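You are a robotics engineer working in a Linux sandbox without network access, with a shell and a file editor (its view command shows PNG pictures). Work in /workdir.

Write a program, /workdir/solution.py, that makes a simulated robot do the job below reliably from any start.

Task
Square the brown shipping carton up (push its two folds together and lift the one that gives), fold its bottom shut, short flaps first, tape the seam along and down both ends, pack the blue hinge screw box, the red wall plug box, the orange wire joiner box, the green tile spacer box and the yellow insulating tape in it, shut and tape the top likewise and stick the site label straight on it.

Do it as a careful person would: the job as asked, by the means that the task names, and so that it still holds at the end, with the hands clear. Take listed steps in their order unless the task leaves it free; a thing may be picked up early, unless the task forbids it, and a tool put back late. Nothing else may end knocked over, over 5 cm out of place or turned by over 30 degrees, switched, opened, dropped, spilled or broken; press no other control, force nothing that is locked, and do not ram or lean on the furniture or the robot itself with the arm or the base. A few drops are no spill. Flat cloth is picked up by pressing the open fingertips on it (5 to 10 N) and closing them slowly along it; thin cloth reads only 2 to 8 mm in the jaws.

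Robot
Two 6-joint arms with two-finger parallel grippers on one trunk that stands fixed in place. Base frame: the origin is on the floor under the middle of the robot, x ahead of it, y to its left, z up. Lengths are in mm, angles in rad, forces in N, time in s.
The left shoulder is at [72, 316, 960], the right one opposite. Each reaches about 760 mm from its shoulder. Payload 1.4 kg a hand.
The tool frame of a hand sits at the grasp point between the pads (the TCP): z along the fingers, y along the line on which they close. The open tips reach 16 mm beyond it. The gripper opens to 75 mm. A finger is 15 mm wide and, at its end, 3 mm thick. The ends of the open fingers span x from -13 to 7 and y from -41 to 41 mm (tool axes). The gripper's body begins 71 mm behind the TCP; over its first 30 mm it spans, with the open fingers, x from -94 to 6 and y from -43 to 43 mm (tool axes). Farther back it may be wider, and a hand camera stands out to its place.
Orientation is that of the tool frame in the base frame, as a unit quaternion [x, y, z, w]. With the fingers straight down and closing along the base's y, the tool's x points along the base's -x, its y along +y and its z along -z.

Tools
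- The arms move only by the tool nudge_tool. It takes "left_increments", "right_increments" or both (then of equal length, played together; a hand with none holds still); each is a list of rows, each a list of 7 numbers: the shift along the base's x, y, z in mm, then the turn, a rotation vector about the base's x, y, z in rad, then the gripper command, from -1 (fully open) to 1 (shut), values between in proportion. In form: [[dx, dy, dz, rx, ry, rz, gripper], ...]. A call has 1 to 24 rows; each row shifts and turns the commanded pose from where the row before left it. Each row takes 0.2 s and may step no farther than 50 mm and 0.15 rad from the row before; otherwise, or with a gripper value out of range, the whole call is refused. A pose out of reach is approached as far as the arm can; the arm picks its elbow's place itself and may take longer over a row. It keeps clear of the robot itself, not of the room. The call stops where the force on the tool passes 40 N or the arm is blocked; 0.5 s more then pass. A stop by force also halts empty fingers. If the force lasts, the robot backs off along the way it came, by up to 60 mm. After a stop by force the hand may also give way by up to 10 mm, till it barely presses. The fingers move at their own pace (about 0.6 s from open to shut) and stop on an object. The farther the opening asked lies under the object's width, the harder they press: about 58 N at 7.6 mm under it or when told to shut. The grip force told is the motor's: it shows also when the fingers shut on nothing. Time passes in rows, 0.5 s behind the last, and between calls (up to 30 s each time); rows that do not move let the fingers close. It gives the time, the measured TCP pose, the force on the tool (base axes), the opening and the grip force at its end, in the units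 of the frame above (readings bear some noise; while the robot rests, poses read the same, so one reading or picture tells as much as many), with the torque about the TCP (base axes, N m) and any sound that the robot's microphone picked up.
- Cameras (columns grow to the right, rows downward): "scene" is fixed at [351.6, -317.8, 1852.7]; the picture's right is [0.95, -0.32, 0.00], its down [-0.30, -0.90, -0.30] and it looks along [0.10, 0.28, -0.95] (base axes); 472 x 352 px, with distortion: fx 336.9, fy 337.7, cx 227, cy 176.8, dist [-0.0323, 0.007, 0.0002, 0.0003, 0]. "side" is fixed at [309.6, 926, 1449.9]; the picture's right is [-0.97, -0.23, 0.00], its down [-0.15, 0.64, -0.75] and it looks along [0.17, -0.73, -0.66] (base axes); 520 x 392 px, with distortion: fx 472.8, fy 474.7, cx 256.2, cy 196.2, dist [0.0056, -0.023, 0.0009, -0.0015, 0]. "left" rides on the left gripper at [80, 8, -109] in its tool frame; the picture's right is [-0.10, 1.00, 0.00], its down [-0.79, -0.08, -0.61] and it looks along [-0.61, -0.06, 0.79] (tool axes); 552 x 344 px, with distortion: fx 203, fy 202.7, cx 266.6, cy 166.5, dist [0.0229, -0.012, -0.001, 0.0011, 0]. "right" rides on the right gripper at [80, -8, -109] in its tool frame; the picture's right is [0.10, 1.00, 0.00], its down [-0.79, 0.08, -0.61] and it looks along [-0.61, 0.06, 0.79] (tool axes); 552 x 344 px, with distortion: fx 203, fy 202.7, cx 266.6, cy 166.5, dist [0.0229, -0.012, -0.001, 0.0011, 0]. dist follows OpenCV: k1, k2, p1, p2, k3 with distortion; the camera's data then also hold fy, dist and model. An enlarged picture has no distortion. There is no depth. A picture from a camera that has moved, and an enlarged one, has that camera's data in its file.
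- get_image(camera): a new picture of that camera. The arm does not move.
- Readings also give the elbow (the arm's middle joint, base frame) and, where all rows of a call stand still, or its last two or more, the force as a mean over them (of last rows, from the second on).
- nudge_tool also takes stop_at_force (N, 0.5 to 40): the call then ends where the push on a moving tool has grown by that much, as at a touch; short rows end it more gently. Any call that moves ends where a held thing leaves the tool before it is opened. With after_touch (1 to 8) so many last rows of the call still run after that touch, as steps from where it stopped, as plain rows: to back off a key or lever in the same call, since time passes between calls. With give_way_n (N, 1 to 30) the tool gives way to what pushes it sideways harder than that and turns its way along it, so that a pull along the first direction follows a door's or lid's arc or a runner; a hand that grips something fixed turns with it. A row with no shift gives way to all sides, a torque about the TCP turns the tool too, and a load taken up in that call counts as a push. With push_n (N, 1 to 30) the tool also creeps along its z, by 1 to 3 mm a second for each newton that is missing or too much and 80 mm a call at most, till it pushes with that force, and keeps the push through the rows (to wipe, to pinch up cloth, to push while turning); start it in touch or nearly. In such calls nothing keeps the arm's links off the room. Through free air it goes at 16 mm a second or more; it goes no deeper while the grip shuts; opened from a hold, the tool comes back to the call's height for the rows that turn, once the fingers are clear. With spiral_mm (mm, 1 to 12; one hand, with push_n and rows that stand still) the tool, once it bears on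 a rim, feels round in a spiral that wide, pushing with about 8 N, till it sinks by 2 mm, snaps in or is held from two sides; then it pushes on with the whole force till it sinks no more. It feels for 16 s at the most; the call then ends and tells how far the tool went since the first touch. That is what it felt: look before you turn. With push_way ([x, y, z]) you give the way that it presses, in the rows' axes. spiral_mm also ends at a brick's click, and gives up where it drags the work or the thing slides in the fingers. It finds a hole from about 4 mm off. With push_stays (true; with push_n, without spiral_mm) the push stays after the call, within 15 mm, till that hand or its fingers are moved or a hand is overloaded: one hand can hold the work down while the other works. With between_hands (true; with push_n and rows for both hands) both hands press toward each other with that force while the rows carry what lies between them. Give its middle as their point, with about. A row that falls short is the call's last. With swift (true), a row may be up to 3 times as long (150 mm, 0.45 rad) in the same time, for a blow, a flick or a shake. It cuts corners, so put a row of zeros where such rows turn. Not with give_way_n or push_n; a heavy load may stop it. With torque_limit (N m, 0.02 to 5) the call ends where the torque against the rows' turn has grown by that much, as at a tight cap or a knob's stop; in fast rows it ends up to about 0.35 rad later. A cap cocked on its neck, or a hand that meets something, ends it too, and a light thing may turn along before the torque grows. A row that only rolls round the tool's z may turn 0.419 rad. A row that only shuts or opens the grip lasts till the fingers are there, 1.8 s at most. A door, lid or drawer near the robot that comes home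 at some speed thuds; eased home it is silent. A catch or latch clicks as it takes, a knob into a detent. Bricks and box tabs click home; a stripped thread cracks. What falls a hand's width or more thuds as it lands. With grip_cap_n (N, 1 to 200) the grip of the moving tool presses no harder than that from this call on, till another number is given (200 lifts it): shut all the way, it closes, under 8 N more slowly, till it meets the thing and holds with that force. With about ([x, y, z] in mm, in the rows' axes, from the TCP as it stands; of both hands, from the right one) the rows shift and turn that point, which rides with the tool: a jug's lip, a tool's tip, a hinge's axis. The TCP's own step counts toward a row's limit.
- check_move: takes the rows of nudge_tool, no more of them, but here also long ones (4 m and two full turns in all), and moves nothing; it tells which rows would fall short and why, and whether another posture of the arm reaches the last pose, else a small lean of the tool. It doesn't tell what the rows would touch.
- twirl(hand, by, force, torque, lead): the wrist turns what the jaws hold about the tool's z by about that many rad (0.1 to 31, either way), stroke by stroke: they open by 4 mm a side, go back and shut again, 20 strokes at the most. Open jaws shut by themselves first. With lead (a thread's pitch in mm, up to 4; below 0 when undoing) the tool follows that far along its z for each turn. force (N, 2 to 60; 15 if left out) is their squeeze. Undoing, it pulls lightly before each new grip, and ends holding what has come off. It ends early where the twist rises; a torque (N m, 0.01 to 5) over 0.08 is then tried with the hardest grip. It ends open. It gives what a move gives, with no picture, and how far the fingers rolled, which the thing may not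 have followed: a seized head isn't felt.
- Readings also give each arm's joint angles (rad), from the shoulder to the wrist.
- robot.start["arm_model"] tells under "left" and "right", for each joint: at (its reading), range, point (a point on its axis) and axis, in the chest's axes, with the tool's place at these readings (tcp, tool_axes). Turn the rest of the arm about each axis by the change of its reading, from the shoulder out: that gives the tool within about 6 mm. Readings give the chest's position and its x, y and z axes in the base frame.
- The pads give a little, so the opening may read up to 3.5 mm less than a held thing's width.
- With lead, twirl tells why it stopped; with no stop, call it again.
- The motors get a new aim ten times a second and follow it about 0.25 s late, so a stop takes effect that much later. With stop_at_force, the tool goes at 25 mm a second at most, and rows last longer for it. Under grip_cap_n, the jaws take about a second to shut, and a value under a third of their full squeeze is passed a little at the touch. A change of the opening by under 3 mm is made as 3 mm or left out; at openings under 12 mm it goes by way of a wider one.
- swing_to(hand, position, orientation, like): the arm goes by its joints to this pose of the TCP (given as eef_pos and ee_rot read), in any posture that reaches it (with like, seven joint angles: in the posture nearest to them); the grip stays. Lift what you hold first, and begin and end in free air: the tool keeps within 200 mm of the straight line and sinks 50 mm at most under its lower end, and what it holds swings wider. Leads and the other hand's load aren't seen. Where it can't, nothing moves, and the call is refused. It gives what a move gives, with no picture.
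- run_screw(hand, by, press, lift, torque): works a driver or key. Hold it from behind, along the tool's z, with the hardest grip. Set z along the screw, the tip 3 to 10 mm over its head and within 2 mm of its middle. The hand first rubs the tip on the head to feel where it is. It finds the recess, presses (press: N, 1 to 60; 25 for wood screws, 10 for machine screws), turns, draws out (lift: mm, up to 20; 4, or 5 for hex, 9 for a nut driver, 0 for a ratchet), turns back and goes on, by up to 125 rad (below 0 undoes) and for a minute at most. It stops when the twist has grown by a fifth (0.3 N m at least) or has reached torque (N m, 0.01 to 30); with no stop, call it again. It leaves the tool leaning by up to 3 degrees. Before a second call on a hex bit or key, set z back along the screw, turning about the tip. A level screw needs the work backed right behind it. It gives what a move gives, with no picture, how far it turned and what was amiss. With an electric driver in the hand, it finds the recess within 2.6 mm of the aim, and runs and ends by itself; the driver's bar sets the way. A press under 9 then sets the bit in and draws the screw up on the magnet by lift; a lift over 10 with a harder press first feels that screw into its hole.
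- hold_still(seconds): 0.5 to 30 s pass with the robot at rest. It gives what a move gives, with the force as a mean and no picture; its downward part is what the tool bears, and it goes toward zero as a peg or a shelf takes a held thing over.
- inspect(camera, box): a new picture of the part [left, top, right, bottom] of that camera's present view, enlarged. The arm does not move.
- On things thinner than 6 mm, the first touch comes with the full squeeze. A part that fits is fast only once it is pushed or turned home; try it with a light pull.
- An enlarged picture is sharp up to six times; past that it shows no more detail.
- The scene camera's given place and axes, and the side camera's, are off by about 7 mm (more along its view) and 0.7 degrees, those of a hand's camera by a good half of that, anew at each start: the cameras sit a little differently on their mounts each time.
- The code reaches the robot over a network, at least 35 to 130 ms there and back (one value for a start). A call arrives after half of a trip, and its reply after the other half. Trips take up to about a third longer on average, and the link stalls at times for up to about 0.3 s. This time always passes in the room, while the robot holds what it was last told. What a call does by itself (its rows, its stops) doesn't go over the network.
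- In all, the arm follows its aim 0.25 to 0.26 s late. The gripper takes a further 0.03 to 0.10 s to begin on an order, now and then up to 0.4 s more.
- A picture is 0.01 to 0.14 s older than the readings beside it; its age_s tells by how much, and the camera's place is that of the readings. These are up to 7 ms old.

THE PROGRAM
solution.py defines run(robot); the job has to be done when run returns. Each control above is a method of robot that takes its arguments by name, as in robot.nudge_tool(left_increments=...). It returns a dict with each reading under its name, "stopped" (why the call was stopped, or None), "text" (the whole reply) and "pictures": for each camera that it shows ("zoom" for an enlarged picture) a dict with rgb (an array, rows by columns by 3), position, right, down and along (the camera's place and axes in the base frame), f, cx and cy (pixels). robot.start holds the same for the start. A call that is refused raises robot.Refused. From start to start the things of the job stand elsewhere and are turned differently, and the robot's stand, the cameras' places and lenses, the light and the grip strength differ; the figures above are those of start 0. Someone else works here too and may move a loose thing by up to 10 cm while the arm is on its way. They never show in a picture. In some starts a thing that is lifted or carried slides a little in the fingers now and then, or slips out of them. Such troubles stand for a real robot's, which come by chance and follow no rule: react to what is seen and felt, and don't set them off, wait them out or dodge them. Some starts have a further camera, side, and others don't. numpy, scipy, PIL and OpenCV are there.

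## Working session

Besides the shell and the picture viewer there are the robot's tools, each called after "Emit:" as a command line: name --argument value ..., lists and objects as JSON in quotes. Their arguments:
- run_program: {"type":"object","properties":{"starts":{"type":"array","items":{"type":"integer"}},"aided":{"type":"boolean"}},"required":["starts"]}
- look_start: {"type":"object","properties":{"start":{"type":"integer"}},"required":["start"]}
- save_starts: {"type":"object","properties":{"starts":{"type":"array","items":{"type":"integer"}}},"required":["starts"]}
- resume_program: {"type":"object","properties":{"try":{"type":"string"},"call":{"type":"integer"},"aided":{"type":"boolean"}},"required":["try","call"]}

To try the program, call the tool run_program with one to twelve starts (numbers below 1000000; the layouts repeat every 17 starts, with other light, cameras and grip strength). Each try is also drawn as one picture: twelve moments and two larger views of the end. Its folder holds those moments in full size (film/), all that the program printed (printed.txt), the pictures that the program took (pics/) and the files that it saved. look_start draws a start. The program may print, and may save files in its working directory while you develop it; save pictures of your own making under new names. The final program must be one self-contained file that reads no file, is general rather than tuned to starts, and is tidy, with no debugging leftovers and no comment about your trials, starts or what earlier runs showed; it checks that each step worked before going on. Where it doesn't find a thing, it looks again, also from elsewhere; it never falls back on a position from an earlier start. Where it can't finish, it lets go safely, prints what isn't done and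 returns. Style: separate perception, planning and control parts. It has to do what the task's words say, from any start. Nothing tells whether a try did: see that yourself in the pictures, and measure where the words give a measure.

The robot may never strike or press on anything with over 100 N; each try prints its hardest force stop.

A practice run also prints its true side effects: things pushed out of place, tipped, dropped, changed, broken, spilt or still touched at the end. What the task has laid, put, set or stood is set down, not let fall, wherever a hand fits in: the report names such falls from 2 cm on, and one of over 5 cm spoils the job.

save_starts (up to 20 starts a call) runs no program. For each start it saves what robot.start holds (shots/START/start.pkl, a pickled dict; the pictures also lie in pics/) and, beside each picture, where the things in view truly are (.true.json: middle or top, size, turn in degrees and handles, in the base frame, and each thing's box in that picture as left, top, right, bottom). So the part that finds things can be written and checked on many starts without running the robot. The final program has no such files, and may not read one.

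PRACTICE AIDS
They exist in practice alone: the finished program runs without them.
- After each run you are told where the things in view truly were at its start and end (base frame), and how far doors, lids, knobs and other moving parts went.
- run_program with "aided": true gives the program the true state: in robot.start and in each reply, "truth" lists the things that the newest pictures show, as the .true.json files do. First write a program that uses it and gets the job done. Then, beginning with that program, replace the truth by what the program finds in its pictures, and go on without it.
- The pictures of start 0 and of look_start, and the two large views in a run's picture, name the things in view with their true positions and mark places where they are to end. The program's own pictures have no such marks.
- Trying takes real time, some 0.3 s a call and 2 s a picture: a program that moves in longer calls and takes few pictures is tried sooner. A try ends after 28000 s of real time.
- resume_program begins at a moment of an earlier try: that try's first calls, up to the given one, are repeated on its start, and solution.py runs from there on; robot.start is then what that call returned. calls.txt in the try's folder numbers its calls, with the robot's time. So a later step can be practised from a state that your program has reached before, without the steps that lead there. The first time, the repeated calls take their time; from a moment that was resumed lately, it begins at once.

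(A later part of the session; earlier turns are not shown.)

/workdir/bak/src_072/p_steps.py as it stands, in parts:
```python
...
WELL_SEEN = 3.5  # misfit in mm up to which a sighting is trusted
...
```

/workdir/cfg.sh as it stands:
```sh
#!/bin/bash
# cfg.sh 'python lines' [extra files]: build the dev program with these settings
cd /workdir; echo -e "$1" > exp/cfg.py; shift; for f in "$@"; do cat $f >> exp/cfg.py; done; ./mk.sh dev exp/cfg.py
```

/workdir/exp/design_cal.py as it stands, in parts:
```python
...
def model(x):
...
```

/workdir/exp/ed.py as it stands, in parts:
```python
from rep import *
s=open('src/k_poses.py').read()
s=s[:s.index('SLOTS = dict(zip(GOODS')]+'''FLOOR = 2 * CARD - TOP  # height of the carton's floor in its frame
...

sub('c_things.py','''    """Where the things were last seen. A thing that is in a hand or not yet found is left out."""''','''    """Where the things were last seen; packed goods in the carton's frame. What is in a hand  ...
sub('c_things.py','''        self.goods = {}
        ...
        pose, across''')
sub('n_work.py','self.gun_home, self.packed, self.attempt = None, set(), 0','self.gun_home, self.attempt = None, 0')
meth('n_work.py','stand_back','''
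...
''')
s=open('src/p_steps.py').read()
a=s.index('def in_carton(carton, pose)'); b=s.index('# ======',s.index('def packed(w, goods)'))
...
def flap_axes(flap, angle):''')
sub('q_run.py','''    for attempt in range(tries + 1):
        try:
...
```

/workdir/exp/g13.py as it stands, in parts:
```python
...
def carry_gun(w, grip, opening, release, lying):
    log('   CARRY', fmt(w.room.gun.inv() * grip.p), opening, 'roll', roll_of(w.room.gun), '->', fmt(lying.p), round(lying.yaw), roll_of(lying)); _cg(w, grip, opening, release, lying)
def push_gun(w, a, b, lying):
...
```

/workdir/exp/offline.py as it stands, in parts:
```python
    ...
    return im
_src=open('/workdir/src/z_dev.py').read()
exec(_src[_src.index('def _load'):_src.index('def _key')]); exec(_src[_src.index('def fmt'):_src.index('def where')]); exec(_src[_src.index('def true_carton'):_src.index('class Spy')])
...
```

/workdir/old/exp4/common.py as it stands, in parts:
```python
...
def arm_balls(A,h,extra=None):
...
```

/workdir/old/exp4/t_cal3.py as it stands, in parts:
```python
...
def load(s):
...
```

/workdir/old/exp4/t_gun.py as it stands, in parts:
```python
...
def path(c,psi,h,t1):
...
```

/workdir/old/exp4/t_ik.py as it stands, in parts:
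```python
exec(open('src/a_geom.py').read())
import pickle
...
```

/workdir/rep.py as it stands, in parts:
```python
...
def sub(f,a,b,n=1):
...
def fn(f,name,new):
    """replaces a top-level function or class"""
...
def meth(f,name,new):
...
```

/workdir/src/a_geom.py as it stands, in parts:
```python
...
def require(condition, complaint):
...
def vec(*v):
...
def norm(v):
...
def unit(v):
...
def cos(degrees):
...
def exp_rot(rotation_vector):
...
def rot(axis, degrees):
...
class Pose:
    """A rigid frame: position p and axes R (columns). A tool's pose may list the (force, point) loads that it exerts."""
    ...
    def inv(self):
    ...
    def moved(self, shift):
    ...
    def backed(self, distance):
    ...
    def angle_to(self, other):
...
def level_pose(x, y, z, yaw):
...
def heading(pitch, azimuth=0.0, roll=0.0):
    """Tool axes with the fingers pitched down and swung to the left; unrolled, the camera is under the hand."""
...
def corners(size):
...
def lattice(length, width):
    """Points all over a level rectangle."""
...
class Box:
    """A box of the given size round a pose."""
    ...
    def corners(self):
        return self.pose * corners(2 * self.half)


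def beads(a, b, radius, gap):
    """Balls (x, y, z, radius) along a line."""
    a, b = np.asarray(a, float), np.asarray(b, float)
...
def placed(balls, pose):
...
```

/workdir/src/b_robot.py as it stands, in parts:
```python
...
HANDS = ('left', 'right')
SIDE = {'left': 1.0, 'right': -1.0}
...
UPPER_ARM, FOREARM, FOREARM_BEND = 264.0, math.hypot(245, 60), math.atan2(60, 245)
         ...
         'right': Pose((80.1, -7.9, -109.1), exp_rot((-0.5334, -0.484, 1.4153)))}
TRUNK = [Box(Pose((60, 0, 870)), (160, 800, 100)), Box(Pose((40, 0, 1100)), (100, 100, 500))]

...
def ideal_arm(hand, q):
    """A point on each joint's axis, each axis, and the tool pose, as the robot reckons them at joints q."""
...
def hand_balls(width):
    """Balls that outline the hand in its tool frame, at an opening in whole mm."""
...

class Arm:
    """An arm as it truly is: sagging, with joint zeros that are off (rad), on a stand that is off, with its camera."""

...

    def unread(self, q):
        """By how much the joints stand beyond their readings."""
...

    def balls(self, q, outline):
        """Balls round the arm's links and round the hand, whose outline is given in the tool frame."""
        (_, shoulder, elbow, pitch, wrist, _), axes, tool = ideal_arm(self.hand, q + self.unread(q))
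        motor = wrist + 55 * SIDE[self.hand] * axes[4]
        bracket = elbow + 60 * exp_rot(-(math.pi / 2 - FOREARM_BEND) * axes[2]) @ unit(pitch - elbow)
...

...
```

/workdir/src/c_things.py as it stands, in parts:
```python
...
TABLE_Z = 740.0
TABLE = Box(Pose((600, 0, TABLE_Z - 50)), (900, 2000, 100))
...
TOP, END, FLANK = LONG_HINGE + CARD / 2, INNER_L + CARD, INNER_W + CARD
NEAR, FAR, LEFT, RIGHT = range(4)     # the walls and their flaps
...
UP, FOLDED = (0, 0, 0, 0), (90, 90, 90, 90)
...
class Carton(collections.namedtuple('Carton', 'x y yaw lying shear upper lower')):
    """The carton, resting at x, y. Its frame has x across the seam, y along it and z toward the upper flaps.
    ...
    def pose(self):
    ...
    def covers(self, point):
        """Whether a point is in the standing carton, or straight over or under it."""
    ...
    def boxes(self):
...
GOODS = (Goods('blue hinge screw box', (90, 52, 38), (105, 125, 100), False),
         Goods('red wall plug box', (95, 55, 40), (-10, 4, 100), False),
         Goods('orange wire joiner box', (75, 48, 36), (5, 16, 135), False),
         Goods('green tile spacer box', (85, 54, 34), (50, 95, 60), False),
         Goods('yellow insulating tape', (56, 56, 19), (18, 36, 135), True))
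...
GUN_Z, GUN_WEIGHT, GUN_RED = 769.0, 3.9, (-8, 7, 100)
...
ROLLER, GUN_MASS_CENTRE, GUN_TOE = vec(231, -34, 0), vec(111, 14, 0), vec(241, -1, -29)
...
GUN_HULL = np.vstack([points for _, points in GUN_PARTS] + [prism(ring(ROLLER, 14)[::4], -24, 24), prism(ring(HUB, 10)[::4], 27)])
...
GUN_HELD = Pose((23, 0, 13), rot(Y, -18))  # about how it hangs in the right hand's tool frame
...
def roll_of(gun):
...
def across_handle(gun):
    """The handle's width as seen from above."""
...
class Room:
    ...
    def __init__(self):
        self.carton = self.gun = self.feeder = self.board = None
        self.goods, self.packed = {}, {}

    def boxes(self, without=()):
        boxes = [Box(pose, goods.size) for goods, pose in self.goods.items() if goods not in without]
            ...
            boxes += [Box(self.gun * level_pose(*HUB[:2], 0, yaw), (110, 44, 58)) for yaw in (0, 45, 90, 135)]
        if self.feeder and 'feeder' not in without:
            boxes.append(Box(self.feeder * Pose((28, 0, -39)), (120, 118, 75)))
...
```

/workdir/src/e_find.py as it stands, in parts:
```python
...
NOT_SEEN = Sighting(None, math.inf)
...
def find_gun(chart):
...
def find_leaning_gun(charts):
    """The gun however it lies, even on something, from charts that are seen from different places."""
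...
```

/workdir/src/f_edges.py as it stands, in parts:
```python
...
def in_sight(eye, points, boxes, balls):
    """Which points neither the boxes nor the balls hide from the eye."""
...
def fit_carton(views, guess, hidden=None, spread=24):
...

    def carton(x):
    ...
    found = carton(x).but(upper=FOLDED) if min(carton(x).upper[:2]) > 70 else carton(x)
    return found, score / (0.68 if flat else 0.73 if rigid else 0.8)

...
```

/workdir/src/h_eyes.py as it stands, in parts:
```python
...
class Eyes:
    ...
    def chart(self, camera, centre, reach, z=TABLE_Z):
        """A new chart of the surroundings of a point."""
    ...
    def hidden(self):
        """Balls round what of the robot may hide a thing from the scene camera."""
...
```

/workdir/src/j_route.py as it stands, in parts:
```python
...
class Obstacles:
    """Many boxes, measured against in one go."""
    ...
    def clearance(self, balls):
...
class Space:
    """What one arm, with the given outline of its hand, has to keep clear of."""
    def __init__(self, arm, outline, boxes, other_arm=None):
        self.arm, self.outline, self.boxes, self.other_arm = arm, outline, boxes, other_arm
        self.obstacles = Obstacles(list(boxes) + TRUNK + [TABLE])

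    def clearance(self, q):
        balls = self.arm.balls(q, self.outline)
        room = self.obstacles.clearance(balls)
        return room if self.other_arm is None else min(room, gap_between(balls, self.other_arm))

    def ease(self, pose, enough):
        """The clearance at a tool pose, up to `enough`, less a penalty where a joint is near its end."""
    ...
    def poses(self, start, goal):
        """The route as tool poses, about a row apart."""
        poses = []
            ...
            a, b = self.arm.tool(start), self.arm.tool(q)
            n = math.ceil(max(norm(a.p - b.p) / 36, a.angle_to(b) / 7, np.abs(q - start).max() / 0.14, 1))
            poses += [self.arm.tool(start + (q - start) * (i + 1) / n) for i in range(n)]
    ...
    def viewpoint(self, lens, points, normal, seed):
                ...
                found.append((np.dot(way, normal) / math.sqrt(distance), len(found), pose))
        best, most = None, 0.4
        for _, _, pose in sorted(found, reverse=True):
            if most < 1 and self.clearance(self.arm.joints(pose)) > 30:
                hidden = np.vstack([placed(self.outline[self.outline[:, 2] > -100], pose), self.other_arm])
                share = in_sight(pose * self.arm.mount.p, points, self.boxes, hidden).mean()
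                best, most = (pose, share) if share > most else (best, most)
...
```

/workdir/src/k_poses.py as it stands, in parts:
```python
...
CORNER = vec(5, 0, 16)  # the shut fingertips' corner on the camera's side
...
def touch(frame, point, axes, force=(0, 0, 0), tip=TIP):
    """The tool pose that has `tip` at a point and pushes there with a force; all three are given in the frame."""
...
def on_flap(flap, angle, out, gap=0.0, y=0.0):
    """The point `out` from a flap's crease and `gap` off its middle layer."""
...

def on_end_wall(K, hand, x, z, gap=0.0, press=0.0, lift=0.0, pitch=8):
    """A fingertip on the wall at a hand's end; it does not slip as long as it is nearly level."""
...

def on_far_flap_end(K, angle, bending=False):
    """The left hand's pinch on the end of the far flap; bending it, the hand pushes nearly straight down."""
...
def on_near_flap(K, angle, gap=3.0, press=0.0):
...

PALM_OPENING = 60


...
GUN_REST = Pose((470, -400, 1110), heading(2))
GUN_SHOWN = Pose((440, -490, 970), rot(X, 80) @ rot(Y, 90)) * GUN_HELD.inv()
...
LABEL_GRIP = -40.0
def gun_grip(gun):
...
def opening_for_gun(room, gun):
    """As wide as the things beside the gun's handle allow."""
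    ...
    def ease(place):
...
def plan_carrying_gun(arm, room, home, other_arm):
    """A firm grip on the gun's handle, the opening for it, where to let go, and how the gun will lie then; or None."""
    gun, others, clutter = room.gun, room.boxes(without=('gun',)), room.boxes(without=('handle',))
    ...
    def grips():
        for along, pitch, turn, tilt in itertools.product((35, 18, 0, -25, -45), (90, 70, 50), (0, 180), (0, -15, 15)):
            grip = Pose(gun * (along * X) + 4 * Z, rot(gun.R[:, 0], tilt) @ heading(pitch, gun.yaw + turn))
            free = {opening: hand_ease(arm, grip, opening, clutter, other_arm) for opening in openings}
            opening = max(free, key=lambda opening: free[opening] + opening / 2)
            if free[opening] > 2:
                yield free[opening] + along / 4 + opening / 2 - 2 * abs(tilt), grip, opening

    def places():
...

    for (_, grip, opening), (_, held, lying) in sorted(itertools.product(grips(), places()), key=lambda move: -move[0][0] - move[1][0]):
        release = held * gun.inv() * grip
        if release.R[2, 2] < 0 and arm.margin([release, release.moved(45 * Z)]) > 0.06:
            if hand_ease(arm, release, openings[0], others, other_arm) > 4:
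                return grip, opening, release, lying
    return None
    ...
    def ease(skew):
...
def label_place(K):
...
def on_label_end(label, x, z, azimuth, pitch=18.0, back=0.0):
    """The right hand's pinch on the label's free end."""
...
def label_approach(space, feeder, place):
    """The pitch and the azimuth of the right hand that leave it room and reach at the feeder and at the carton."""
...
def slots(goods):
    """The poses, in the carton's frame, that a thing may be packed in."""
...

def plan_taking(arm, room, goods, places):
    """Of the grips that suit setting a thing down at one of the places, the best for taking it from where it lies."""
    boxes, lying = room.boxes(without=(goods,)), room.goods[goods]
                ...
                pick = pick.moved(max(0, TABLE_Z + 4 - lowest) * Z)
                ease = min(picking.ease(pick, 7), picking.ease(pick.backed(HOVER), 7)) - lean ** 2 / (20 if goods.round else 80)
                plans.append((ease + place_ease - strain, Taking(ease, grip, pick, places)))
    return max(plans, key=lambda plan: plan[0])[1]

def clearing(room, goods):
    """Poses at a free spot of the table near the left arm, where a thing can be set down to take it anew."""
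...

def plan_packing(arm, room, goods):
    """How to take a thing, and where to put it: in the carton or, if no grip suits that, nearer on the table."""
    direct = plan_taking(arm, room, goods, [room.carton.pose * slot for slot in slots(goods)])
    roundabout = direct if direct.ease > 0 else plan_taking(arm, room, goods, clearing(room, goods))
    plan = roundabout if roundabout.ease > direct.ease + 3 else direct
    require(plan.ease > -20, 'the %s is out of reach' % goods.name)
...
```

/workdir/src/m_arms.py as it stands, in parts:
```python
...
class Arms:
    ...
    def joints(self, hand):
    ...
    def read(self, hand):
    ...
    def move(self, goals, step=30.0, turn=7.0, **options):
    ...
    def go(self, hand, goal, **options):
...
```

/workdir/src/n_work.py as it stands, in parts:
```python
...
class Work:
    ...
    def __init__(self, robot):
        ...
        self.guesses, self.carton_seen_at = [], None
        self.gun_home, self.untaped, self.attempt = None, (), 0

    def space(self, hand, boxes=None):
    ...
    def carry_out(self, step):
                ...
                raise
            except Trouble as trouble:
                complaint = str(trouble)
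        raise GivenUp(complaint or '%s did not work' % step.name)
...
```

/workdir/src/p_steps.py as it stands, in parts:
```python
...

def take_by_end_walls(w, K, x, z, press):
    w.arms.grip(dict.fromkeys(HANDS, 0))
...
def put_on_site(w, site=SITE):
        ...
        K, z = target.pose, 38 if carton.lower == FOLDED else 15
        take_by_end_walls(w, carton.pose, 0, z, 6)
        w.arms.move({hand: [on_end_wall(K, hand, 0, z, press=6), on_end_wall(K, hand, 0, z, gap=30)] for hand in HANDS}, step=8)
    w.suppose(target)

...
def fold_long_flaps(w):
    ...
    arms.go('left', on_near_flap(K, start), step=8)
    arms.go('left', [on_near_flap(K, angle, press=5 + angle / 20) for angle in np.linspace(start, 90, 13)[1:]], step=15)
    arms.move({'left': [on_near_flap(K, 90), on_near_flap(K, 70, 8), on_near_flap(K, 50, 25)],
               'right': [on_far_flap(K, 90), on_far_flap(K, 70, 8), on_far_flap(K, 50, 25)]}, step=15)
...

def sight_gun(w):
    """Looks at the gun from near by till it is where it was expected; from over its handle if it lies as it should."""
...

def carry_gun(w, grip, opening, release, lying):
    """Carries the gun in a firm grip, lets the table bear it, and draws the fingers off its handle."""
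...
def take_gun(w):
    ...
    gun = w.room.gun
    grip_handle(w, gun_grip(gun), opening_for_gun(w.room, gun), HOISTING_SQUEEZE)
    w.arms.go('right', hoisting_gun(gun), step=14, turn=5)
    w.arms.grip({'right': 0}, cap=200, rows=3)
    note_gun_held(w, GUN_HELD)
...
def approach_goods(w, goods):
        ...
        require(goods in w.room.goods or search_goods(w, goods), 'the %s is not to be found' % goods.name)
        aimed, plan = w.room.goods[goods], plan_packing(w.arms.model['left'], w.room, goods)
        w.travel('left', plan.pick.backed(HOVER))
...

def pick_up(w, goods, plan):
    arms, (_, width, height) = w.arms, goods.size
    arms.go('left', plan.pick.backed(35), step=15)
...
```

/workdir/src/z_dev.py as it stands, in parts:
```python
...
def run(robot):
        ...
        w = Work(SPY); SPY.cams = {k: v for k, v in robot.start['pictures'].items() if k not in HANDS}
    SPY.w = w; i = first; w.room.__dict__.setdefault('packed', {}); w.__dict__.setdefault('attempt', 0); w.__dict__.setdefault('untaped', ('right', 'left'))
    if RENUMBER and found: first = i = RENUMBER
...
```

```bash
cd /workdir && python3 - <<'E'
from rep import *
# --- the robot's own keep-out
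sub('b_robot.py','TRUNK = [Box(Pose((60, 0, 870)), (160, 800, 100)), Box(Pose((40, 0, 1100)), (100, 100, 500))]',
'''# What the robot keeps its arms out of, by its own reckoning and with its own margin: its beam, its pillar and its arms' feet.
TRUNK = [Box(Pose((70, 0, 833)), (190, 870, 66)), Box(Pose((20, 0, 1100)), (80, 40, 500)),
         *(Box(Pose((60, y, 890)), (116, 90, 80)) for y in (-300, 300))]''')
sub('b_robot.py','''class Arm:
''','''def arm_balls(hand, q, outline):
    """Balls round the arm's links and round the hand, whose outline is given in the tool frame."""
    (_, shoulder, elbow, pitch, wrist, _), axes, tool = ideal_arm(hand, q)
    motor = wrist + 55 * SIDE[hand] * axes[4]
    bracket = elbow + 60 * exp_rot(-(math.pi / 2 - FOREARM_BEND) * axes[2]) @ unit(pitch - elbow)
    links = ((0.7 * shoulder + 0.3 * elbow, elbow, 46, 45), (elbow, bracket, 56, 30), (bracket, pitch, 56, 40), (elbow, pitch, 50, 60),
             (pitch, motor, 40, 35), (wrist, motor, 36, 30))
    return np.vstack([placed(outline, tool)] + [beads(*link) for link in links])


class Arm:
''')
meth('b_robot.py','balls','''
    def balls(self, q, outline):
        return placed(arm_balls(self.hand, q + self.unread(q), outline), self.stand)
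''')
sub('j_route.py','self.obstacles = Obstacles(list(boxes) + TRUNK + [TABLE])','self.obstacles, self.trunk = Obstacles(list(boxes) + [TABLE]), Obstacles(TRUNK)')
sub('j_route.py','''        room = self.obstacles.clearance(balls)
''','''        room = self.obstacles.clearance(balls)
        if self.trunk.clearance(balls) < room + 15:
            room = min(room, self.trunk.clearance(arm_balls(self.arm.hand, q, self.outline)))
''')
sub('j_route.py','''"""The route as tool poses, about a row apart."""''','''"""The route as tool poses, about a row apart; closer on the way down, so that the hand never comes down hard on a thing."""''')
sub('j_route.py','max(norm(a.p - b.p) / 36, a.angle_to(b) / 7,','max(norm(a.p - b.p) / 36, (a.p - b.p)[2] / 21, a.angle_to(b) / 7,')
sub('j_route.py','''        best, most = None, 0.4
''','''        best, most, screens = None, 0.4, [box for box in self.boxes if not box.holds(centre)]
''')
sub('j_route.py','points, self.boxes, hidden)','points, screens, hidden)')
sub('a_geom.py','''        return self.pose * corners(2 * self.half)
''','''        return self.pose * corners(2 * self.half)

    def holds(self, point):
        return bool((np.abs(self.pose.inv() * point) < self.half).all())
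''')
sub('c_things.py','''        self.goods, self.packed = {}, {}
''','''        self.goods, self.packed = {}, {}
        self.gun_zone = None  # a box round wherever a fallen gun may reach, till it has been made out
''')
sub('c_things.py','''        if self.feeder and 'feeder' not in without:''','''        if self.gun_zone:
            boxes.append(self.gun_zone)
        if self.feeder and 'feeder' not in without:''')
fn('p_steps.py','sight_gun','''
def survey_gun(w):
    """Finds a gun that may lie anyhow and on anything: from above if the scene camera has it in sight, and from several sides."""
    room, eyes, charts = w.room, w.eyes, []
    room.gun = room.gun_zone = None
    rough = w.search('right', find_gun, TABLE_Z, area=GUN_AREA)
    require(rough, 'the tape gun is not to be found')
    middle = rough * (90 * X)
    floor = (room.carton.pose * (TOP * Z))[2] if room.carton.covers(middle) else TABLE_Z
    zone = level_pose(*middle[:2], floor + 85, rough.yaw)
    points = zone * np.vstack([lattice(280, 70) + z * Z for z in (-30, 20)])
    if in_sight(eyes.scene.p, points, room.boxes(), eyes.hidden()).mean() > 0.7:
        charts.append(eyes.chart('scene', middle, 230, zone.p[2] - 35))
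    room.gun_zone = Box(zone, (330, 160, 170))
    for side in (zone.R[:, 1], -zone.R[:, 1], -X, 0 * X):
        with contextlib.suppress(Trouble):
            if len(charts) < 3:
                w.face('right', points, unit(Z + 0.6 * side))
                charts.append(eyes.chart('right', middle, 330, zone.p[2] - 35))
    gun, misfit = find_leaning_gun(charts) if len(charts) > 1 else NOT_SEEN
    require(misfit < 2 * WELL_SEEN, 'the tape gun is not to be made out')
    flat = level_pose(*gun.p[:2], GUN_Z, gun.yaw)
    room.gun, room.gun_zone = flat if norm(flat.p - gun.p) < 12 and flat.angle_to(gun) < 12 else gun, None


def sight_gun(w):
    """Looks at the gun from over its handle; if it does not lie on its plate where it should, from all round."""
    w.arms.grip({'right': 75})
    for surveys in range(3):
        aimed = w.room.gun
        hover = aimed and gun_grip(aimed).moved(120 * Z)
        if aimed and aimed.R[2, 2] > 0.999 and abs(aimed.yaw) < 30 and w.space('right').ease(hover, 20) > 15:
            w.travel('right', hover)
            gun, misfit = find_gun(w.eyes.chart('right', aimed * (60 * X), 260))
            if misfit < 2 * WELL_SEEN and norm(gun.p - aimed.p) < 20 and gun.angle_to(aimed) < 10:
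                w.room.gun = gun
                return gun
        elif surveys:
            return aimed
        survey_gun(w)
    return w.room.gun
''')
sub('p_steps.py','''    grip_handle(w, gun_grip(gun), opening_for_gun(w.room, gun), HOISTING_SQUEEZE)
''','''    grip_handle(w, gun_grip(gun), opening_for_gun(w.room, gun), HOISTING_SQUEEZE)
    w.room.gun = None
''')
fn('p_steps.py','carry_gun','''
def carry_gun(w, grip, opening, held, release, lying):
    """Carries the gun in a firm grip, lets the table bear it, and draws the fingers off its handle."""
    arms, across = w.arms, across_handle(w.room.gun)
    arms.grip({'right': opening})
    w.travel('right', grip.backed(45))
    grip_handle(w, grip, opening, 200)
    note_gun_held(w, held)
    arms.go('right', grip.moved(45 * Z), step=12)
    w.travel('right', release.moved(45 * Z))
    arms.go('right', release, step=10)
    arms.load['right'], w.room.gun = None, lying
    arms.go('right', release, loose=True)
    arms.grip({'right': across + 14}, rows=3)
    arms.go('right', [release.backed(45), release.backed(45).moved(40 * Z)], step=15, loose=True)
''')
sub('k_poses.py','"""A firm grip on the gun\'s handle, the opening for it, where to let go,','"""A firm grip on the gun\'s handle, the opening for it, how the gun sits in it, where to let go,')
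sub('k_poses.py','''        for along, pitch, turn, tilt in itertools.product((35, 18, 0, -25, -45), (90, 70, 50), (0, 180), (0, -15, 15)):
            grip = Pose(gun * (along * X) + 4 * Z, rot(gun.R[:, 0], tilt) @ heading(pitch, gun.yaw + turn))
''','''        for along, pitch, turn, tilt in itertools.product((35, 18, 0, -25, -45), (130, 110, 90, 70, 50), (0, 180), (0, -15, 15)):
            hold = Pose(R=rot(X, -roll_of(gun))) * Pose((along, 0, 4), heading(pitch, turn))
            grip = gun * Pose(R=rot(X, tilt)) * hold
''')
sub('k_poses.py','yield free[opening] + along / 4 + opening / 2 - 2 * abs(tilt), grip, opening','yield free[opening] + along / 4 + opening / 2 - 2 * abs(tilt) - abs(pitch - 90) / 20, grip, opening, hold')
sub('k_poses.py','''    for (_, grip, opening), (_, held, lying) in sorted(''','''    for (_, grip, opening, hold), (_, held, lying) in sorted(''')
sub('k_poses.py','release = held * gun.inv() * grip','release = held * hold')
sub('k_poses.py','return grip, opening, release, lying','return grip, opening, hold.inv(), release, lying')
# --- near flap
fn('k_poses.py','on_far_flap','''
def on_far_flap(K, angle, gap=3.0, press=0.0, pull=0.0):
    return touch(K, on_flap(FAR, angle, 62, gap, -30), heading(55, 70, 90), (-pull, 0, -press), CORNER)
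''')
sub('k_poses.py','''PALM_OPENING = 60
''','''def folding_near_flap(K, angle):
    """The left hand folds the near flap to an angle while the right one, on the far flap, keeps the carton from tipping away."""
    press = 5 + angle / 20
    return {'left': on_near_flap(K, angle, press=press), 'right': on_far_flap(K, 90, press=14, pull=0.7 * press * cos(angle))}


PALM_OPENING = 60
''')
sub('p_steps.py','''    arms.go('left', [on_near_flap(K, angle, press=5 + angle / 20) for angle in np.linspace(start, 90, 13)[1:]], step=15)
''','''    way = [folding_near_flap(K, angle) for angle in np.linspace(start, 90, 13)[1:]]
    arms.move({hand: [poses[hand] for poses in way] for hand in HANDS}, step=15)
''')
sub('f_edges.py','''    return found, score / (0.68 if flat else 0.73 if rigid else 0.8)''','''    odd = min(found.upper[:2]) < 70 < max(found.upper[:2]) - 10  # no long flap stays down by itself
    return found, score / (0.68 if flat else 0.73 if rigid else 0.8) - 0.15 * odd''')
E
sed -i 's/def carry_gun(w, grip, opening, release, lying):/def carry_gun(w, grip, opening, held, release, lying):/; s/_cg(w, grip, opening, release, lying)/_cg(w, grip, opening, held, release, lying)/' exp/g13.py
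cat > /tmp/t.py <<'E'
exec(open('/workdir/exp/offline.py').read())
A={h:Arm(h) for h in HANDS}
def oew(K,hand,x,z,gap,az): s=SIDE[hand]; return touch(K,(x,s*(END+gap),z),heading(8,az,-90*s),(0,0,0),vec(-3,0,16))
for lower,z in ((UP,15),(FOLDED,38)):
  for x,y in ((380,-15),(440,-15),(500,-20),(540,-15),(440,85),(440,-115),(500,60)):
    row=[]
    for yaw in (-45,-30,-15,0,15,30,45):
        c=Carton(x,y,yaw,False,0,(52,52,84,84),lower); K=c.pose; e=[]
        for mode in (0,1):
            v=[]
            for h in HANDS:
                s=SIDE[h]; az=-68*s if mode==0 else -s*min(68,70+s*yaw)
                S=Space(A[h],hand_balls(0),c.boxes()); v.append(min(S.ease(oew(K,h,0,z,g,az),20)-(g-2 if g<20 else 18) for g in (30,6)))
            e.append(min(v))
        row.append('%4.0f/%4.0f'%tuple(e))
    print(lower==UP,x,y,' '.join(row))
E
python3 /tmp/t.py; grep -n "def lattice" -A5 src/a_geom.py; grep -n "def covers" -A4 src/c_things.py
```

```text
True 380 -15 -335/-335 -192/-192  -83/ -83   -0/  -0  -96/ -96 -184/-184 -211/-211
True 440 -15 -171/-171 -133/-117   -2/  -2   -0/  -0   -6/  -6 -150/-118 -176/-146
True 500 -20 -172/-119 -130/ -87   -1/  -2   -0/  -0   -5/  -2 -151/ -89 -177/-109
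True 540 -15 -173/ -98 -134/  -4   -1/  -2   -0/  -0   -4/  -2 -148/  -5 -177/ -94
True 440 85 -183/-103 -171/-105 -100/  -8   -2/  -2   -0/  -2  -95/ -95 -208/-208
True 440 -115 -191/-191  -72/ -72   -0/  -2   -5/  -5 -126/  -7 -175/ -98 -185/ -90
True 500 60 -181/ -97 -163/ -86  -92/  -2   -0/  -0   -0/  -2  -96/ -81 -164/-124
False 380 -15 -361/-361 -211/-211 -121/-121   -5/  -5 -132/-132 -207/-207 -218/-218
False 440 -15 -200/-200 -154/-154  -92/ -92   -0/  -0 -100/-100 -154/-154 -182/-182
False 500 -20 -163/-154 -120/-116   -4/  -4   -0/  -0   -8/  -8 -141/-117 -168/-142
False 540 -15 -165/-129 -124/ -98   -2/  -2   -0/  -0  -10/  -2 -139/ -99 -169/-123
False 440 85 -174/-137 -160/-138 -104/-104   -2/  -2   -1/  -2 -134/-134 -219/-219
False 440 -115 -210/-210 -114/-114   -0/  -2   -5/  -5 -117/-102 -165/-128 -176/-121
False 500 60 -172/-127 -154/-114  -82/ -79   -0/  -0   -0/  -2 -111/-111 -161/-161
138:def lattice(length, width):
139-    """Points all over a level rectangle."""
140-    return np.array([(x, y, 0) for x in np.linspace(-length / 2, length / 2, 9) for y in np.linspace(-width / 2, width / 2, 9)])
141-
142-
143-def prism(outline, *heights):
49:    def covers(self, point):
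50-        """Whether a point is in the standing carton, or straight over or under it."""
51-        return bool(np.all(np.abs(self.ground.inv() * point)[:2] < (FLANK, END)))
52-
53-    def boxes(self):
```

```bash
cd /workdir && cat > /tmp/t.py <<'E'
exec(open('/workdir/exp/offline.py').read())
A={h:Arm(h) for h in HANDS}
def oew(K,hand,x,z,gap,az,pitch): s=SIDE[hand]; return touch(K,(x,s*(END+gap),z),heading(pitch,-s*az,-90*s),(0,0,0),vec(-3,0,16))
for lower,z in ((UP,15),(FOLDED,38)):
  for x,y in ((380,-15),(440,-15),(500,-20),(440,85),(440,-115),(500,60)):
    row=[]
    for yaw in (-45,-30,-15,15,30,45):
        c=Carton(x,y,yaw,False,0,(52,52,84,84),lower); K=c.pose; v=[]
        for h in HANDS:
            S=Space(A[h],hand_balls(0),c.boxes())
            v.append(max((min(S.ease(oew(K,h,0,z,g,az,p),20)-(g-2 if g<20 else 18) for g in (30,6))-abs(az-68)/20-p/10,az,p) for az in (20,32,44,56,68,80,92,104) for p in (8,20,35,50)))
        row.append('%4.0f %3d/%2d'%min(v))
    print(lower==UP,x,y,'|'.join(row))
E
python3 /tmp/t.py
```

```text
True 380 -15   -7  44/20|  -3  68/20|  -2  80/20|  -2  80/20|  -4  68/20|  -7  44/20
True 440 -15   -7  44/20|  -5  56/20|  -2  80/20|  -3  68/20|  -5  56/20|  -7  44/20
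True 500 -20   -7  32/ 8|  -5  56/20|  -2  68/ 8|  -3  68/20|  -5  44/ 8|  -7  32/ 8
True 440 85   -9  32/20|  -7  44/20|  -3  68/20|  -1  68/ 8|  -3  68/20|  -5  44/ 8
True 440 -115   -5  44/ 8|  -3  68/20|  -1  68/ 8|  -5  56/20|  -7  44/20|  -9  32/20
True 500 60   -7  32/ 8|  -5  44/ 8|  -3  68/20|  -1  68/ 8|  -3  56/ 8|  -7  32/ 8
False 380 -15   -6  92/50|  -4  92/35|  -2  80/20|  -2  80/20|  -4  92/35|  -7  44/20
False 440 -15   -7  44/20|  -5  56/20|  -2  80/20|  -2  80/20|  -5  56/20|  -7  44/20
False 500 -20   -7  32/ 8|  -5  56/20|  -2  68/ 8|  -3  68/20|  -5  44/ 8|  -7  32/ 8
False 440 85   -9  32/20|  -5  56/20|  -3  68/20|  -2  92/20|  -3  68/20|  -5  44/ 8
False 440 -115   -5  44/ 8|  -3  68/20|  -1  68/ 8|  -3  68/20|  -7  44/20|  -9  32/20
False 500 60   -7  32/ 8|  -5  44/ 8|  -3  68/20|  -1  68/ 8|  -3  56/ 8|  -7  32/ 8
```

```bash
cd /workdir && python3 - <<'E'
from rep import *
fn('k_poses.py','on_end_wall','''
def on_end_wall(K, hand, x, z, gap=0.0, press=0.0, lift=0.0, pitch=8, azimuth=68):
    """A fingertip on the wall at a hand's end; it does not slip as long as it is nearly level."""
    s = SIDE[hand]
    return touch(K, (x, s * (END + gap), z), heading(pitch, -azimuth * s, -90 * s), (0, -s * press, lift), vec(-3, 0, 16))


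def end_wall_slant(space, K, x, z):
    """The pitch and the azimuth, as near the usual ones as may be, at which the hand gets at the end wall of a turned carton."""
    def ease(slant):
        room = min(space.ease(on_end_wall(K, space.arm.hand, x, z, gap, **slant), gap - 2) - gap for gap in (30, 6))
        return room - abs(slant['azimuth'] - 68) / 20 - slant['pitch'] / 10

    return max(({'pitch': pitch, 'azimuth': azimuth} for pitch in (8, 20, 35, 50) for azimuth in range(32, 105, 12)), key=ease)
''')
fn('p_steps.py','take_by_end_walls','''
def take_by_end_walls(w, K, x, z, press, turned=False):
    w.arms.grip(dict.fromkeys(HANDS, 0))
    slant = {hand: end_wall_slant(w.space(hand), K, x, z) if turned else {} for hand in HANDS}
    for hand in HANDS:
        w.travel(hand, on_end_wall(K, hand, x, z, 30, **slant[hand]))
    w.arms.move({hand: [on_end_wall(K, hand, x, z, *touching, **slant[hand]) for touching in ((3, 0), (0, press))] for hand in HANDS}, step=11)
''')
sub('p_steps.py','take_by_end_walls(w, carton.pose, 0, z, 6)','take_by_end_walls(w, carton.pose, 0, z, 6, turned=True)')
sub('p_steps.py','''for hand in HANDS}, step=8)
    w.suppose(target)''','''for hand in HANDS},
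                    step=8, turn=4)
    w.suppose(target)''')
# picks that failed are shunned
sub('k_poses.py','''def plan_taking(arm, room, goods, places):
    """Of the grips that suit setting a thing down at one of the places, the best for taking it from where it lies."""''','''def plan_taking(arm, room, goods, places, failed):
    """Of the grips that suit setting a thing down at one of the places, the best for taking it, and unlike picks that have failed."""''')
sub('k_poses.py','''- lean ** 2 / (20 if goods.round else 80)
''','''- lean ** 2 / (20 if goods.round else 80)
                ease -= 3 * sum(norm(pick.p - other.p) < 15 and pick.angle_to(other) < 12 for other in failed)
''')
sub('k_poses.py','def plan_packing(arm, room, goods):','def plan_packing(arm, room, goods, failed):')
sub('k_poses.py','for slot in slots(goods)])\n    roundabout','for slot in slots(goods)], failed)\n    roundabout')
sub('k_poses.py','clearing(room, goods))\n    plan =','clearing(room, goods), failed)\n    plan =')
sub('p_steps.py',"plan_packing(w.arms.model['left'], w.room, goods)","plan_packing(w.arms.model['left'], w.room, goods, w.failed_picks)")
sub('p_steps.py','''    pick_up(w, goods, plan)
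''','''    w.failed_picks.append(plan.pick)
    pick_up(w, goods, plan)
    w.failed_picks.clear()
''')
sub('n_work.py',"self.gun_home, self.untaped, self.attempt = None, (), 0","self.gun_home, self.untaped, self.failed_picks, self.attempt = None, (), [], 0")
sub('z_dev.py',"w.room.__dict__.setdefault('packed', {});","w.room.__dict__.setdefault('gun_zone', None); w.__dict__.setdefault('failed_picks', []);")
sub('q_run.py','''        except Trouble as trouble:
            print('While''','''        except Exception as trouble:
            print('While''')
sub('q_run.py','''        except Trouble as trouble:
            print('Gave''','''        except Exception as trouble:
            print('Gave''')
E
echo "Room.gun_zone=None" >> exp/offline.py; sed -n 70,120p dry.py | cut -c1-220; cat > /tmp/t.py <<'E'
exec(open('/workdir/exp/offline.py').read())
def ck(run,step):
    for f in sorted(glob.glob('runs/%s/ck_*.pkl'%run),key=os.path.getmtime):
        c=_load(f)
        if c[0]==step: return c[2]
w=ck('081_start39',14); arm=w.arms.model['left']; g=GOODS[0]; T=Obstacles(TRUNK)
p=plan_packing(arm,w.room,g,[]); print(p.ease,p.pick.p,p.pick.R[:,2]*100,p.places[0].p,T.clearance(arm_balls('left',arm.joints(p.pick),hand_balls(75))))
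w=ck('081_start35',26); print(w.room.feeder.p,w.room.feeder.yaw); S=Space(w.arms.model['right'],hand_balls(30),w.room.boxes(without=('feeder','carton')),w.arms.balls('left')); place=label_place(w.room.carton.pose)
pi,az=label_approach(S,w.room.feeder,place); print(pi,az,[round(S.ease(on_label_end(w.room.feeder,LABEL_GRIP,z,az,pi,b),50)) for z,b in ((0,35),(0,0),(110,0))])
E
python3 /tmp/t.py
```

```text
            P=G[h][min(i,len(G[h])-1)] if h in G else s.goal[h]; q=s.model[h].joints(P); B[h]=s.model[h].balls(q,s.outline(h))
            if h in G:
                m=joint_margin(q); qa=ideal_joints(h,s.aim_for(h,P))
                if 100*m<worst[h[0]+'m']: worst[h[0]+'m']=100*m; jj=np.argmin(np.minimum(q-JOINT_LOW,JOINT_HIGH-q))+1; FOUND[h[0]+'m']=jj
                for key,O in(('o',others),('t',tab),('c',car)): worst[h[0]+key]=min(worst[h[0]+key],O.clearance(B[h]))
        worst['gap']=min(worst['gap'],gap_between(B['left'],B['right']))
    lim=dict(m=4,o=5,t=-3,c=-6,p=8)
    bad=['%s %.0f'%(k+(str(FOUND[k]) if k[-1]=='m' else ''),v) for k,v in worst.items() if V or v<lim[k[-1]]]
    NOTES.extend(where+' '+b for b in bad)
Arms.move=move
_joints=Arms.joints
Arms.joints=lambda s,h: s.model[h].joints(s.goal[h]) if hasattr(s,'goal') else _joints(s,h)
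if EXTRA: exec(open(EXTRA[0]).read())
ALL=collections.defaultdict(list); STAT=[]
for n in [int(a) for a in sys.argv[1:] if a.isdigit()] or range(17):
    f=Fake(); W=Work(f); furnish(W.room,n); W.carton_seen_at=0; NOTES=[]; t0=time.time()
    if MODELS:
        M=pickle.load(open('/workdir/exp/models.pkl','rb')); m=M[(n+int(MODELS[0]))%len(M)]
        for h in HANDS: W.arms.model[h].__dict__.update(zeros=m[h][0],stand=Pose(*m[h][1]))
    if SEED:
        rng=np.random.default_rng(int(SEED[0])+n)
        for h in HANDS:
            e=rng.normal(size=15)*ARM_DOUBT; W.arms.model[h]=Arm(h,e[:6],e[6:9],e[9:12])
    for i,step in enumerate(STEPS):
        if i==0 or RANGE and not int(RANGE[0])<=i<=int(RANGE[1]): continue
        if RANGE and i==int(RANGE[0]) and i>3: W.room.carton=Carton(*SITE,0,False,0,UP if i in(4,5,13,14,19,20) else FOLDED if i in(11,26) else (52,52,84,84),FOLDED if i>11 else UP)
        CUR=next((g for g in GOODS if g.name in step.name),None)
        try:
            ACTED[0]=False
            for k in range(3):
                if step.done(W) or k and not CUR: break
                step.act(W); ACTED[0]=True
                if k: NOTES.append('second go')
        except Exception as e:
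            NOTES.append('FAIL %s: %s'%(step.name,' '.join(traceback.format_exc().split())[-200:] if not isinstance(e,Trouble) else e)); 
            if not CUR: break
            W.arms.load['left']=None; W.room.goods.pop(CUR,None); W.room.packed[CUR]=slots(CUR)[0]
        if i==1 and V: NOTES.append('flat at %s from %s'%(np.round(W.room.carton[:3]),LAY[n]['carton'] if 'carton' in LAY[n] else get(LAY[n],'carton')))
        ALL[n]+=['%d %s'%(i,x) for x in NOTES]; NOTES=[]
    ALL[n]+=NOTES
    STAT.append('%d:%d/%.0f/%.0f'%(n,f.n,f.t,time.time()-t0))
G=collections.defaultdict(list)
for n,notes in ALL.items():
    for x in dict.fromkeys(notes):
        m=re.match(r'(.*) (-?\d+)$',x); G[m.group(1) if m else x].append((n,int(m.group(2))) if m else (n,None))
for k,v in sorted(G.items(),key=lambda kv:int((re.match(r'\d+',kv[0]) or [99])[0])):
    print(k,'all %s'%min((b for a,b in v),key=lambda b:b or 0) if len({a for a,b in v})==len(ALL)>2 else ' '.join('L%d'%a+('' if b is None else ':%d'%b) for a,b in v))
print('calls/robot s/cpu',' '.join(STAT[:3]))
1.530934294221555 [288.  345.7 772. ] [ 18.8  45.4 -87.1] [476.8 -79.3 766. ] 4.730934294221555
[ 386.8 -465.6  815. ] -0.5191623923259212
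30 -10 [20, 31, 50]
```

```bash
cd /workdir && export OMP_NUM_THREADS=1; (./dry.py 0 1 2 3 4 5 6 7 8 -m 0 > /tmp/d1.txt 2>&1 &) ; timeout 570 ./dry.py 9 10 11 12 13 14 15 16 -m 0 > /tmp/d2.txt 2>&1; sleep 5; cat /tmp/d2.txt | cut -c1-130 | tail -40
```

```text
2 pin_lower_layer:4 lo L10:2
2 pin_lower_layer:7 lo L10:4
2 square_up:12 ro L11:3 L13:2 L14:3
3 stand_up:12 lm3 L10:-10
9 fold_long_flaps:10 rc all -8
9 fold_long_flaps:34 lc all -13
9 fold_long_flaps:35 lc all -13
10 grip_handle:5 ro L11:5 L13:5 L16:5
10 take_gun:11 ro L12:-3
10 carton:4 ro L12:-3
14 second go L13
15 second go L10 L13
15 pick_up:2 lo L11:-1
15 set_down:6 lm3 L15:3
16 pick_up:3 lo L9:5
16 set_down:6 lm3 L9:1
16 second go L16
17 second go L12 L16
24 fold_long_flaps:10 rc all -8
24 fold_long_flaps:34 lc all -13
24 fold_long_flaps:35 lc all -13
27 carry_gun:9 rt all -4
calls/robot s/cpu 9:310/773/65 10:324/791/59 11:307/764/60
```

```bash
cd /workdir && sleep 45; cat /tmp/d1.txt | cut -c1-130 | tail -30; grep -h "take_gun:1[01]" runs/078_start29/log.txt runs/081_start4[035]/log.txt | cut -c1-100 | head -5
```

```text
2 pin_lower_layer:4 lo L1:0 L2:2 L3:2
2 pin_lower_layer:7 lo L1:1 L2:4 L3:4
2 square_up:12 ro L6:2 L7:1
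2 square_up:11 ro L7:5
3 stand_up:5 lm3 L4:3
9 fold_long_flaps:10 rc all -8
9 fold_long_flaps:34 lc all -13
9 fold_long_flaps:35 lc all -13
10 grip_handle:5 ro L0:5 L1:5 L5:5 L8:5
16 second go L0 L4 L8
17 second go L1 L2 L3 L7
17 set_down:6 lm3 L2:1
18 set_down:6 lm3 L0:4
24 fold_long_flaps:10 rc all -8
24 fold_long_flaps:34 lc all -13
24 fold_long_flaps:35 lc all -13
27 carry_gun:9 rt all -4
calls/robot s/cpu 0:315/774/68 1:315/770/60 2:322/795/68
#343 take_gun:10 R(739 -326 1023) e(-3 -2 -16) F(2 0 -3) w21.8
#951 take_gun:10 R(732 -299 1033) e(-4 1 -7) F(1 0 -4) w21.8
#260 take_gun:10 R(549 -354 1034) e(1 -0 -6) F(-0 -2 -6) w21.8
#385 take_gun:10 R(550 -362 1032) e(0 -1 -8) F(-1 1 -6) w21.8
#488 take_gun:10 R(552 -358 1032) e(0 1 -8) F(-1 1 -5) w21.8
```

```bash
cd /workdir && grep -H "left the tool" runs/07[6-9]*/log.txt runs/08[01]*/log.txt | sed 's/runs\///; s/\/log.txt:/ /; s/ | [SL](.*) stopped/ stopped/; s/F([^)]*) //; s/ (right hand.*//; s/ (left hand.*//' | awk '{k=$1; c[k]++; if (c[k]<=4) print}' | cut -c1-110 | head -50; echo; for r in runs/07[6-9]* runs/08[01]*; do echo -n "$(grep -c 'take_gun:10' $r/log.txt) "; done; grep -h "grip_handle:8" runs/081_start3[456]/log.txt | head -3 | cut -c1-100
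```

```text
076_start16 #583 carton:4 R(539 -386 1147) e(53 14 36) w0.0 stopped in row 5
076_start4 #836 put_gun_back:9 R(539 -253 925) e(88 -3 168) w1.6 stopped in row 18
076_start5 #326 tape_left_half:18 R(491 -402 1159) e(5 -2 48) w0.0 heard: thud stopped in row 8
076_start9 #408 tape_right_half:12 R(438 -365 1064) e(-0 1 19) w0.0 | S(462 -16) y-2.0 s-2 (90 90 90 90) heard
078_start26 #434 pick_up:10 L(431 386 811) e(3 -2 -3) w37.2 stopped in row 5
078_start26    !! step failed: the move was stopped: stopped in row 5
078_start26 #494 set_down:6 L(496 396 817) e(14 451 -150) w5.3 stopped in row 1
078_start26    !! step failed: the move was stopped: stopped in row 1
078_start29 #680 pick_up:10 L(352 381 801) e(0 -3 -1) w45.2 stopped in row 5
078_start29    !! step failed: the move was stopped: stopped in row 5
078_start30 #754 measure_gun:2 R(451 -512 986) e(1 1 12) w0.0 heard: thud stopped in row 12
078_start33 #552 set_down:6 L(517 147 981) e(100 149 21) w22.1 stopped in row 9
078_start33    !! step failed: the move was stopped: stopped in row 9
081_start34 #241 take_gun:7 R(586 -307 1012) e(-51 -4 13) w0.0 stopped in row 5
081_start35 #716 take_gun:7 R(409 -351 853) e(-175 -11 -147) w14.8 stopped in row 9
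081_start35 #749 carton:4 R(491 -402 1158) e(5 -2 46) w0.0 stopped in row 5
081_start35 #917 carry_gun:13 R(392 -332 820) e(-0 10 -58) w48.2 stopped in row 3
081_start35    !! step failed: the move was stopped: stopped in row 5
081_start41 #1201 take_gun:7 R(407 -372 842) e(-182 14 -158) w0.0 stopped in row 8

0 0 0 0 0 0 0 0 0 0 0 0 0 0 0 0 0 0 0 0 1 3 2 2 2 4 2 2 2 1 3 3   0 4 2 0 2 1 6 3 2 2 3 2 #237 grip_handle:8 R(426 -314 758) e(0 -1 1) F(-1 0 0) w22.0
#415 grip_handle:8 R(452 -298 775) e(-1 -2 2) F(-0 -0 1) w46.4
#456 grip_handle:8 R(455 -295 774) e(-0 -2 -1) F(-1 0 1) w45.8grep: runs/079_start31/log.txt: No such file or directory
grep: runs/080_start31/log.txt: No such file or directory
```

```bash
cd /workdir && for s in 40 41 42 44; do grep -B2 -A2 "INJECTED" runs/081_start$s/log.txt | sed 's/ | S.*//; s/F([^)]*) //' | cut -c1-100 | grep -v "w0.0$\|INJECTED"; done; python3 - <<'E'
exec(open('/workdir/exp/offline.py').read())
for n,P in (('rest',GUN_REST),('shown',GUN_SHOWN)):
    H=P*GUN_HELD*GUN_HULL; print(n,H.min(0),H.max(0),P*GUN_HELD*GUN_MASS_CENTRE)
LAY=pickle.load(open('/workdir/old/lay.pkl','rb')); print(LAY[0].keys())
E
grep -n "^TABLE\b" src/*.py; ls runs/081_start42/*.png
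```

```text
#880 tape_right_half:13 R(456 -368 968) e(2 -2 -2) w21.8
#882 tape_right_half:13 R(450 -355 967) e(-4 12 -3) w27.8 heard: snap
#884 tape_right_half:13 R(453 -361 967) e(-1 6 -3) w23.4 heard: rip
   GUN dropped (444 -343 951) yaw 91.0 tilt 89 fresh
#715 measure_gun:3 R(493 -474 1020) e(43 38 47) w21.6
#717 measure_gun:3 R(477 -492 1011) e(26 21 37) w26.8
   GUN dropped (414 -485 838) yaw 39.0 tilt 28 fresh
#744 tape_left_half:12 R(473 121 1092) e(-2 36 -26) w21.8
#746 tape_left_half:12 R(480 111 1154) e(5 27 36) w26.8 heard: snap, thud
#748 tape_left_half:12 R(480 111 1149) e(5 26 31) w0.0 heard: thud, thud
   GUN dropped (455 126 1070) yaw 127.0 tilt 95 old
#709 tape_right_half:15 R(461 -368 988) e(-0 -39 -166) w21.7
#711 tape_right_half:15 R(463 -356 1050) e(2 -26 -104) w26.7
   GUN dropped (452 -358 973) yaw 92.0 tilt 90 old
rest [ 449.7 -448.   844.4] [ 572.8 -321.5 1152.3] [ 512.8 -386.   979.9]
shown [ 411.  -555.4  882.6] [ 467.  -254.6 1025.9] [ 440.  -378.3  964.5]
dict_keys(['carton', 'blue hinge screw box', 'red wall plug box', 'orange wire joiner box', 'green tile spacer box', 'yellow insulating tape', 'gun', 'label', 'board'])
src/c_things.py:7:TABLE = Box(Pose((600, 0, TABLE_Z - 50)), (900, 2000, 100))
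runs/081_start42/film.png
runs/081_start42/s0749_dropped_scene.png
runs/081_start42/s1184_fail_side.png
runs/081_start42/s1606_fail_side.png
```

```bash
cd /workdir && ./cfg.sh "INJECT=lambda w: w.room.carton.lower == FOLDED" exp/g13.py && python3 - <<'E'
import re
s=open('/workdir/solution.py').read()
print(len(s.splitlines()), max(len(l) for l in s.split('# ---- development')[0].splitlines()))
E
python3 -m pyflakes solution.py 2>&1 | head; sed -n 1,16p src/a_geom.py | cut -c1-150
```

```text
2799 149
python3.13: No module named pyflakes
"""Makes up a shipping carton, packs it, tapes it shut and labels it, with two arms.

The file has four parts: models (geometry, robot, things), perception, planning and control.
Lengths are in mm and forces in N. Joint angles are in rad, all other angles in degrees.
"""
import collections
import contextlib
import copy
import functools
import itertools
import math
import re

import cv2
import numpy as np
from scipy.optimize import least_squares, minimize
```

```bash
cd /workdir && grep -h "^== 25" runs/081_start4[014]/log.txt | head -5
```

```text
== 25 taping the top (resume at 828, t=1077)
== 25 taping the top (resume at 939, t=1192)
== 25 taping the top (resume at 1057, t=1345)
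== 25 taping the top (resume at 650, t=875)
== 25 taping the top (resume at 1050, t=1247)
```

Emit:
resume_program --try "081_start41" --call 650 --aided true

```text
start 41: the program ran to its end; ended at 1268 s after 379 calls; force stops 0; side effects: none; picture: runs/083_start41/film.png
truly, at the start (base frame, mm): brown shipping carton middle [463.0, 18.0, 742.0], turned -107.0 degrees; blue hinge screw box middle [353.0, 405.0, 759.0], turned 166.0 degrees; brown shipping carton inside top [421.0, 31.0, 828.0], turned -107.0 degrees; red wall plug box middle [424.0, 232.0, 760.0], turned -176.0 degrees; orange wire joiner box middle [457.0, 330.0, 758.0], turned 107.0 degrees; green tile spacer box middle [617.0, 207.0, 757.0], turned -137.0 degrees; yellow insulating tape middle [557.0, 375.0, 749.0], turned -154.0 degrees; site label middle [349.0, -523.0, 815.0], turned -104.0 degrees; brown shipping carton back bottom flap middle [324.0, -117.0, 752.0], turned to 0.0 degrees (shut 90.0, open 0.0); brown shipping carton front bottom flap middle [373.0, 46.0, 742.0], turned to 0.0 degrees (shut 90.0, open 0.0); brown shipping carton back wall middle [414.0, -144.0, 752.0], turned to 178.0 degrees (shut 90.0, open 0.0); brown shipping carton left bottom flap middle [387.0, 78.0, 749.0], turned to 0.0 degrees (shut 90.0, open 0.0); brown shipping carton left wall middle [473.0, 52.0, 749.0], turned to 2.0 degrees (shut 90.0, open 0.0); brown shipping carton back top flap middle [503.0, -172.0, 752.0], turned to 0.0 degrees (shut 90.0, open 0.0); brown shipping carton front top flap middle [553.0, -9.0, 742.0], turned to 0.0 degrees (shut 90.0, open 0.0); brown shipping carton left top flap middle [559.0, 26.0, 749.0], turned to 0.0 degrees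 (shut 90.0, open 0.0)
truly, at the end (base frame, mm): brown shipping carton middle [521.0, -7.0, 792.0], turned -91.0 degrees; blue hinge screw box middle [483.0, -77.0, 766.0], turned 89.0 degrees; brown shipping carton inside top [435.0, -7.0, 748.0], turned -91.0 degrees; red wall plug box middle [404.0, -69.0, 767.0], turned 86.0 degrees; orange wire joiner box middle [485.0, 20.0, 764.0], turned 83.0 degrees; green tile spacer box middle [406.0, 24.0, 764.0], turned 90.0 degrees; yellow insulating tape middle [446.0, -70.0, 796.0], turned -169.0 degrees; site label middle [400.0, -8.0, 845.0], turned -7.0 degrees; label feeder middle [374.0, -529.0, 777.0], turned -104.0 degrees; red tape gun middle [502.0, -365.0, 769.0], turned -5.0 degrees
truly, parts that move: brown shipping carton back bottom flap turns from 90 (shut) to 0 (open) degrees: 0 at the start, -12.3 to 90.3 on the way, 90 at the end; brown shipping carton front bottom flap turns from 90 (shut) to 0 (open) degrees: 0 at the start, -1.9 to 90.3 on the way, 90 at the end; brown shipping carton back wall turns from 90 (shut) to 0 (open) degrees: 178 at the start, 45 to 178 on the way, 91.4 at the end; brown shipping carton left bottom flap turns from 90 (shut) to 0 (open) degrees: 0 at the start, 0 to 120.7 on the way, 89.7 at the end; brown shipping carton left wall turns from 90 (shut) to 0 (open) degrees: 2 at the start, 2 to 135 on the way, 88.6 at the end; brown shipping carton back top flap turns from 90 (shut) to 0 (open) degrees: 0 at the start, -1.3 to 90.3 on the way, 90.1 at the end; brown shipping carton front top flap turns from 90 (shut) to 0 (open) degrees: 0 at the start, -9.1 to 90.3 on the way, 90.1 at the end; brown shipping carton left top flap turns from 90 (shut) to 0 (open)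 degrees: 0 at the start, 0 to 121.7 on the way, 89.9 at the end
reached the end, cpu 27
```

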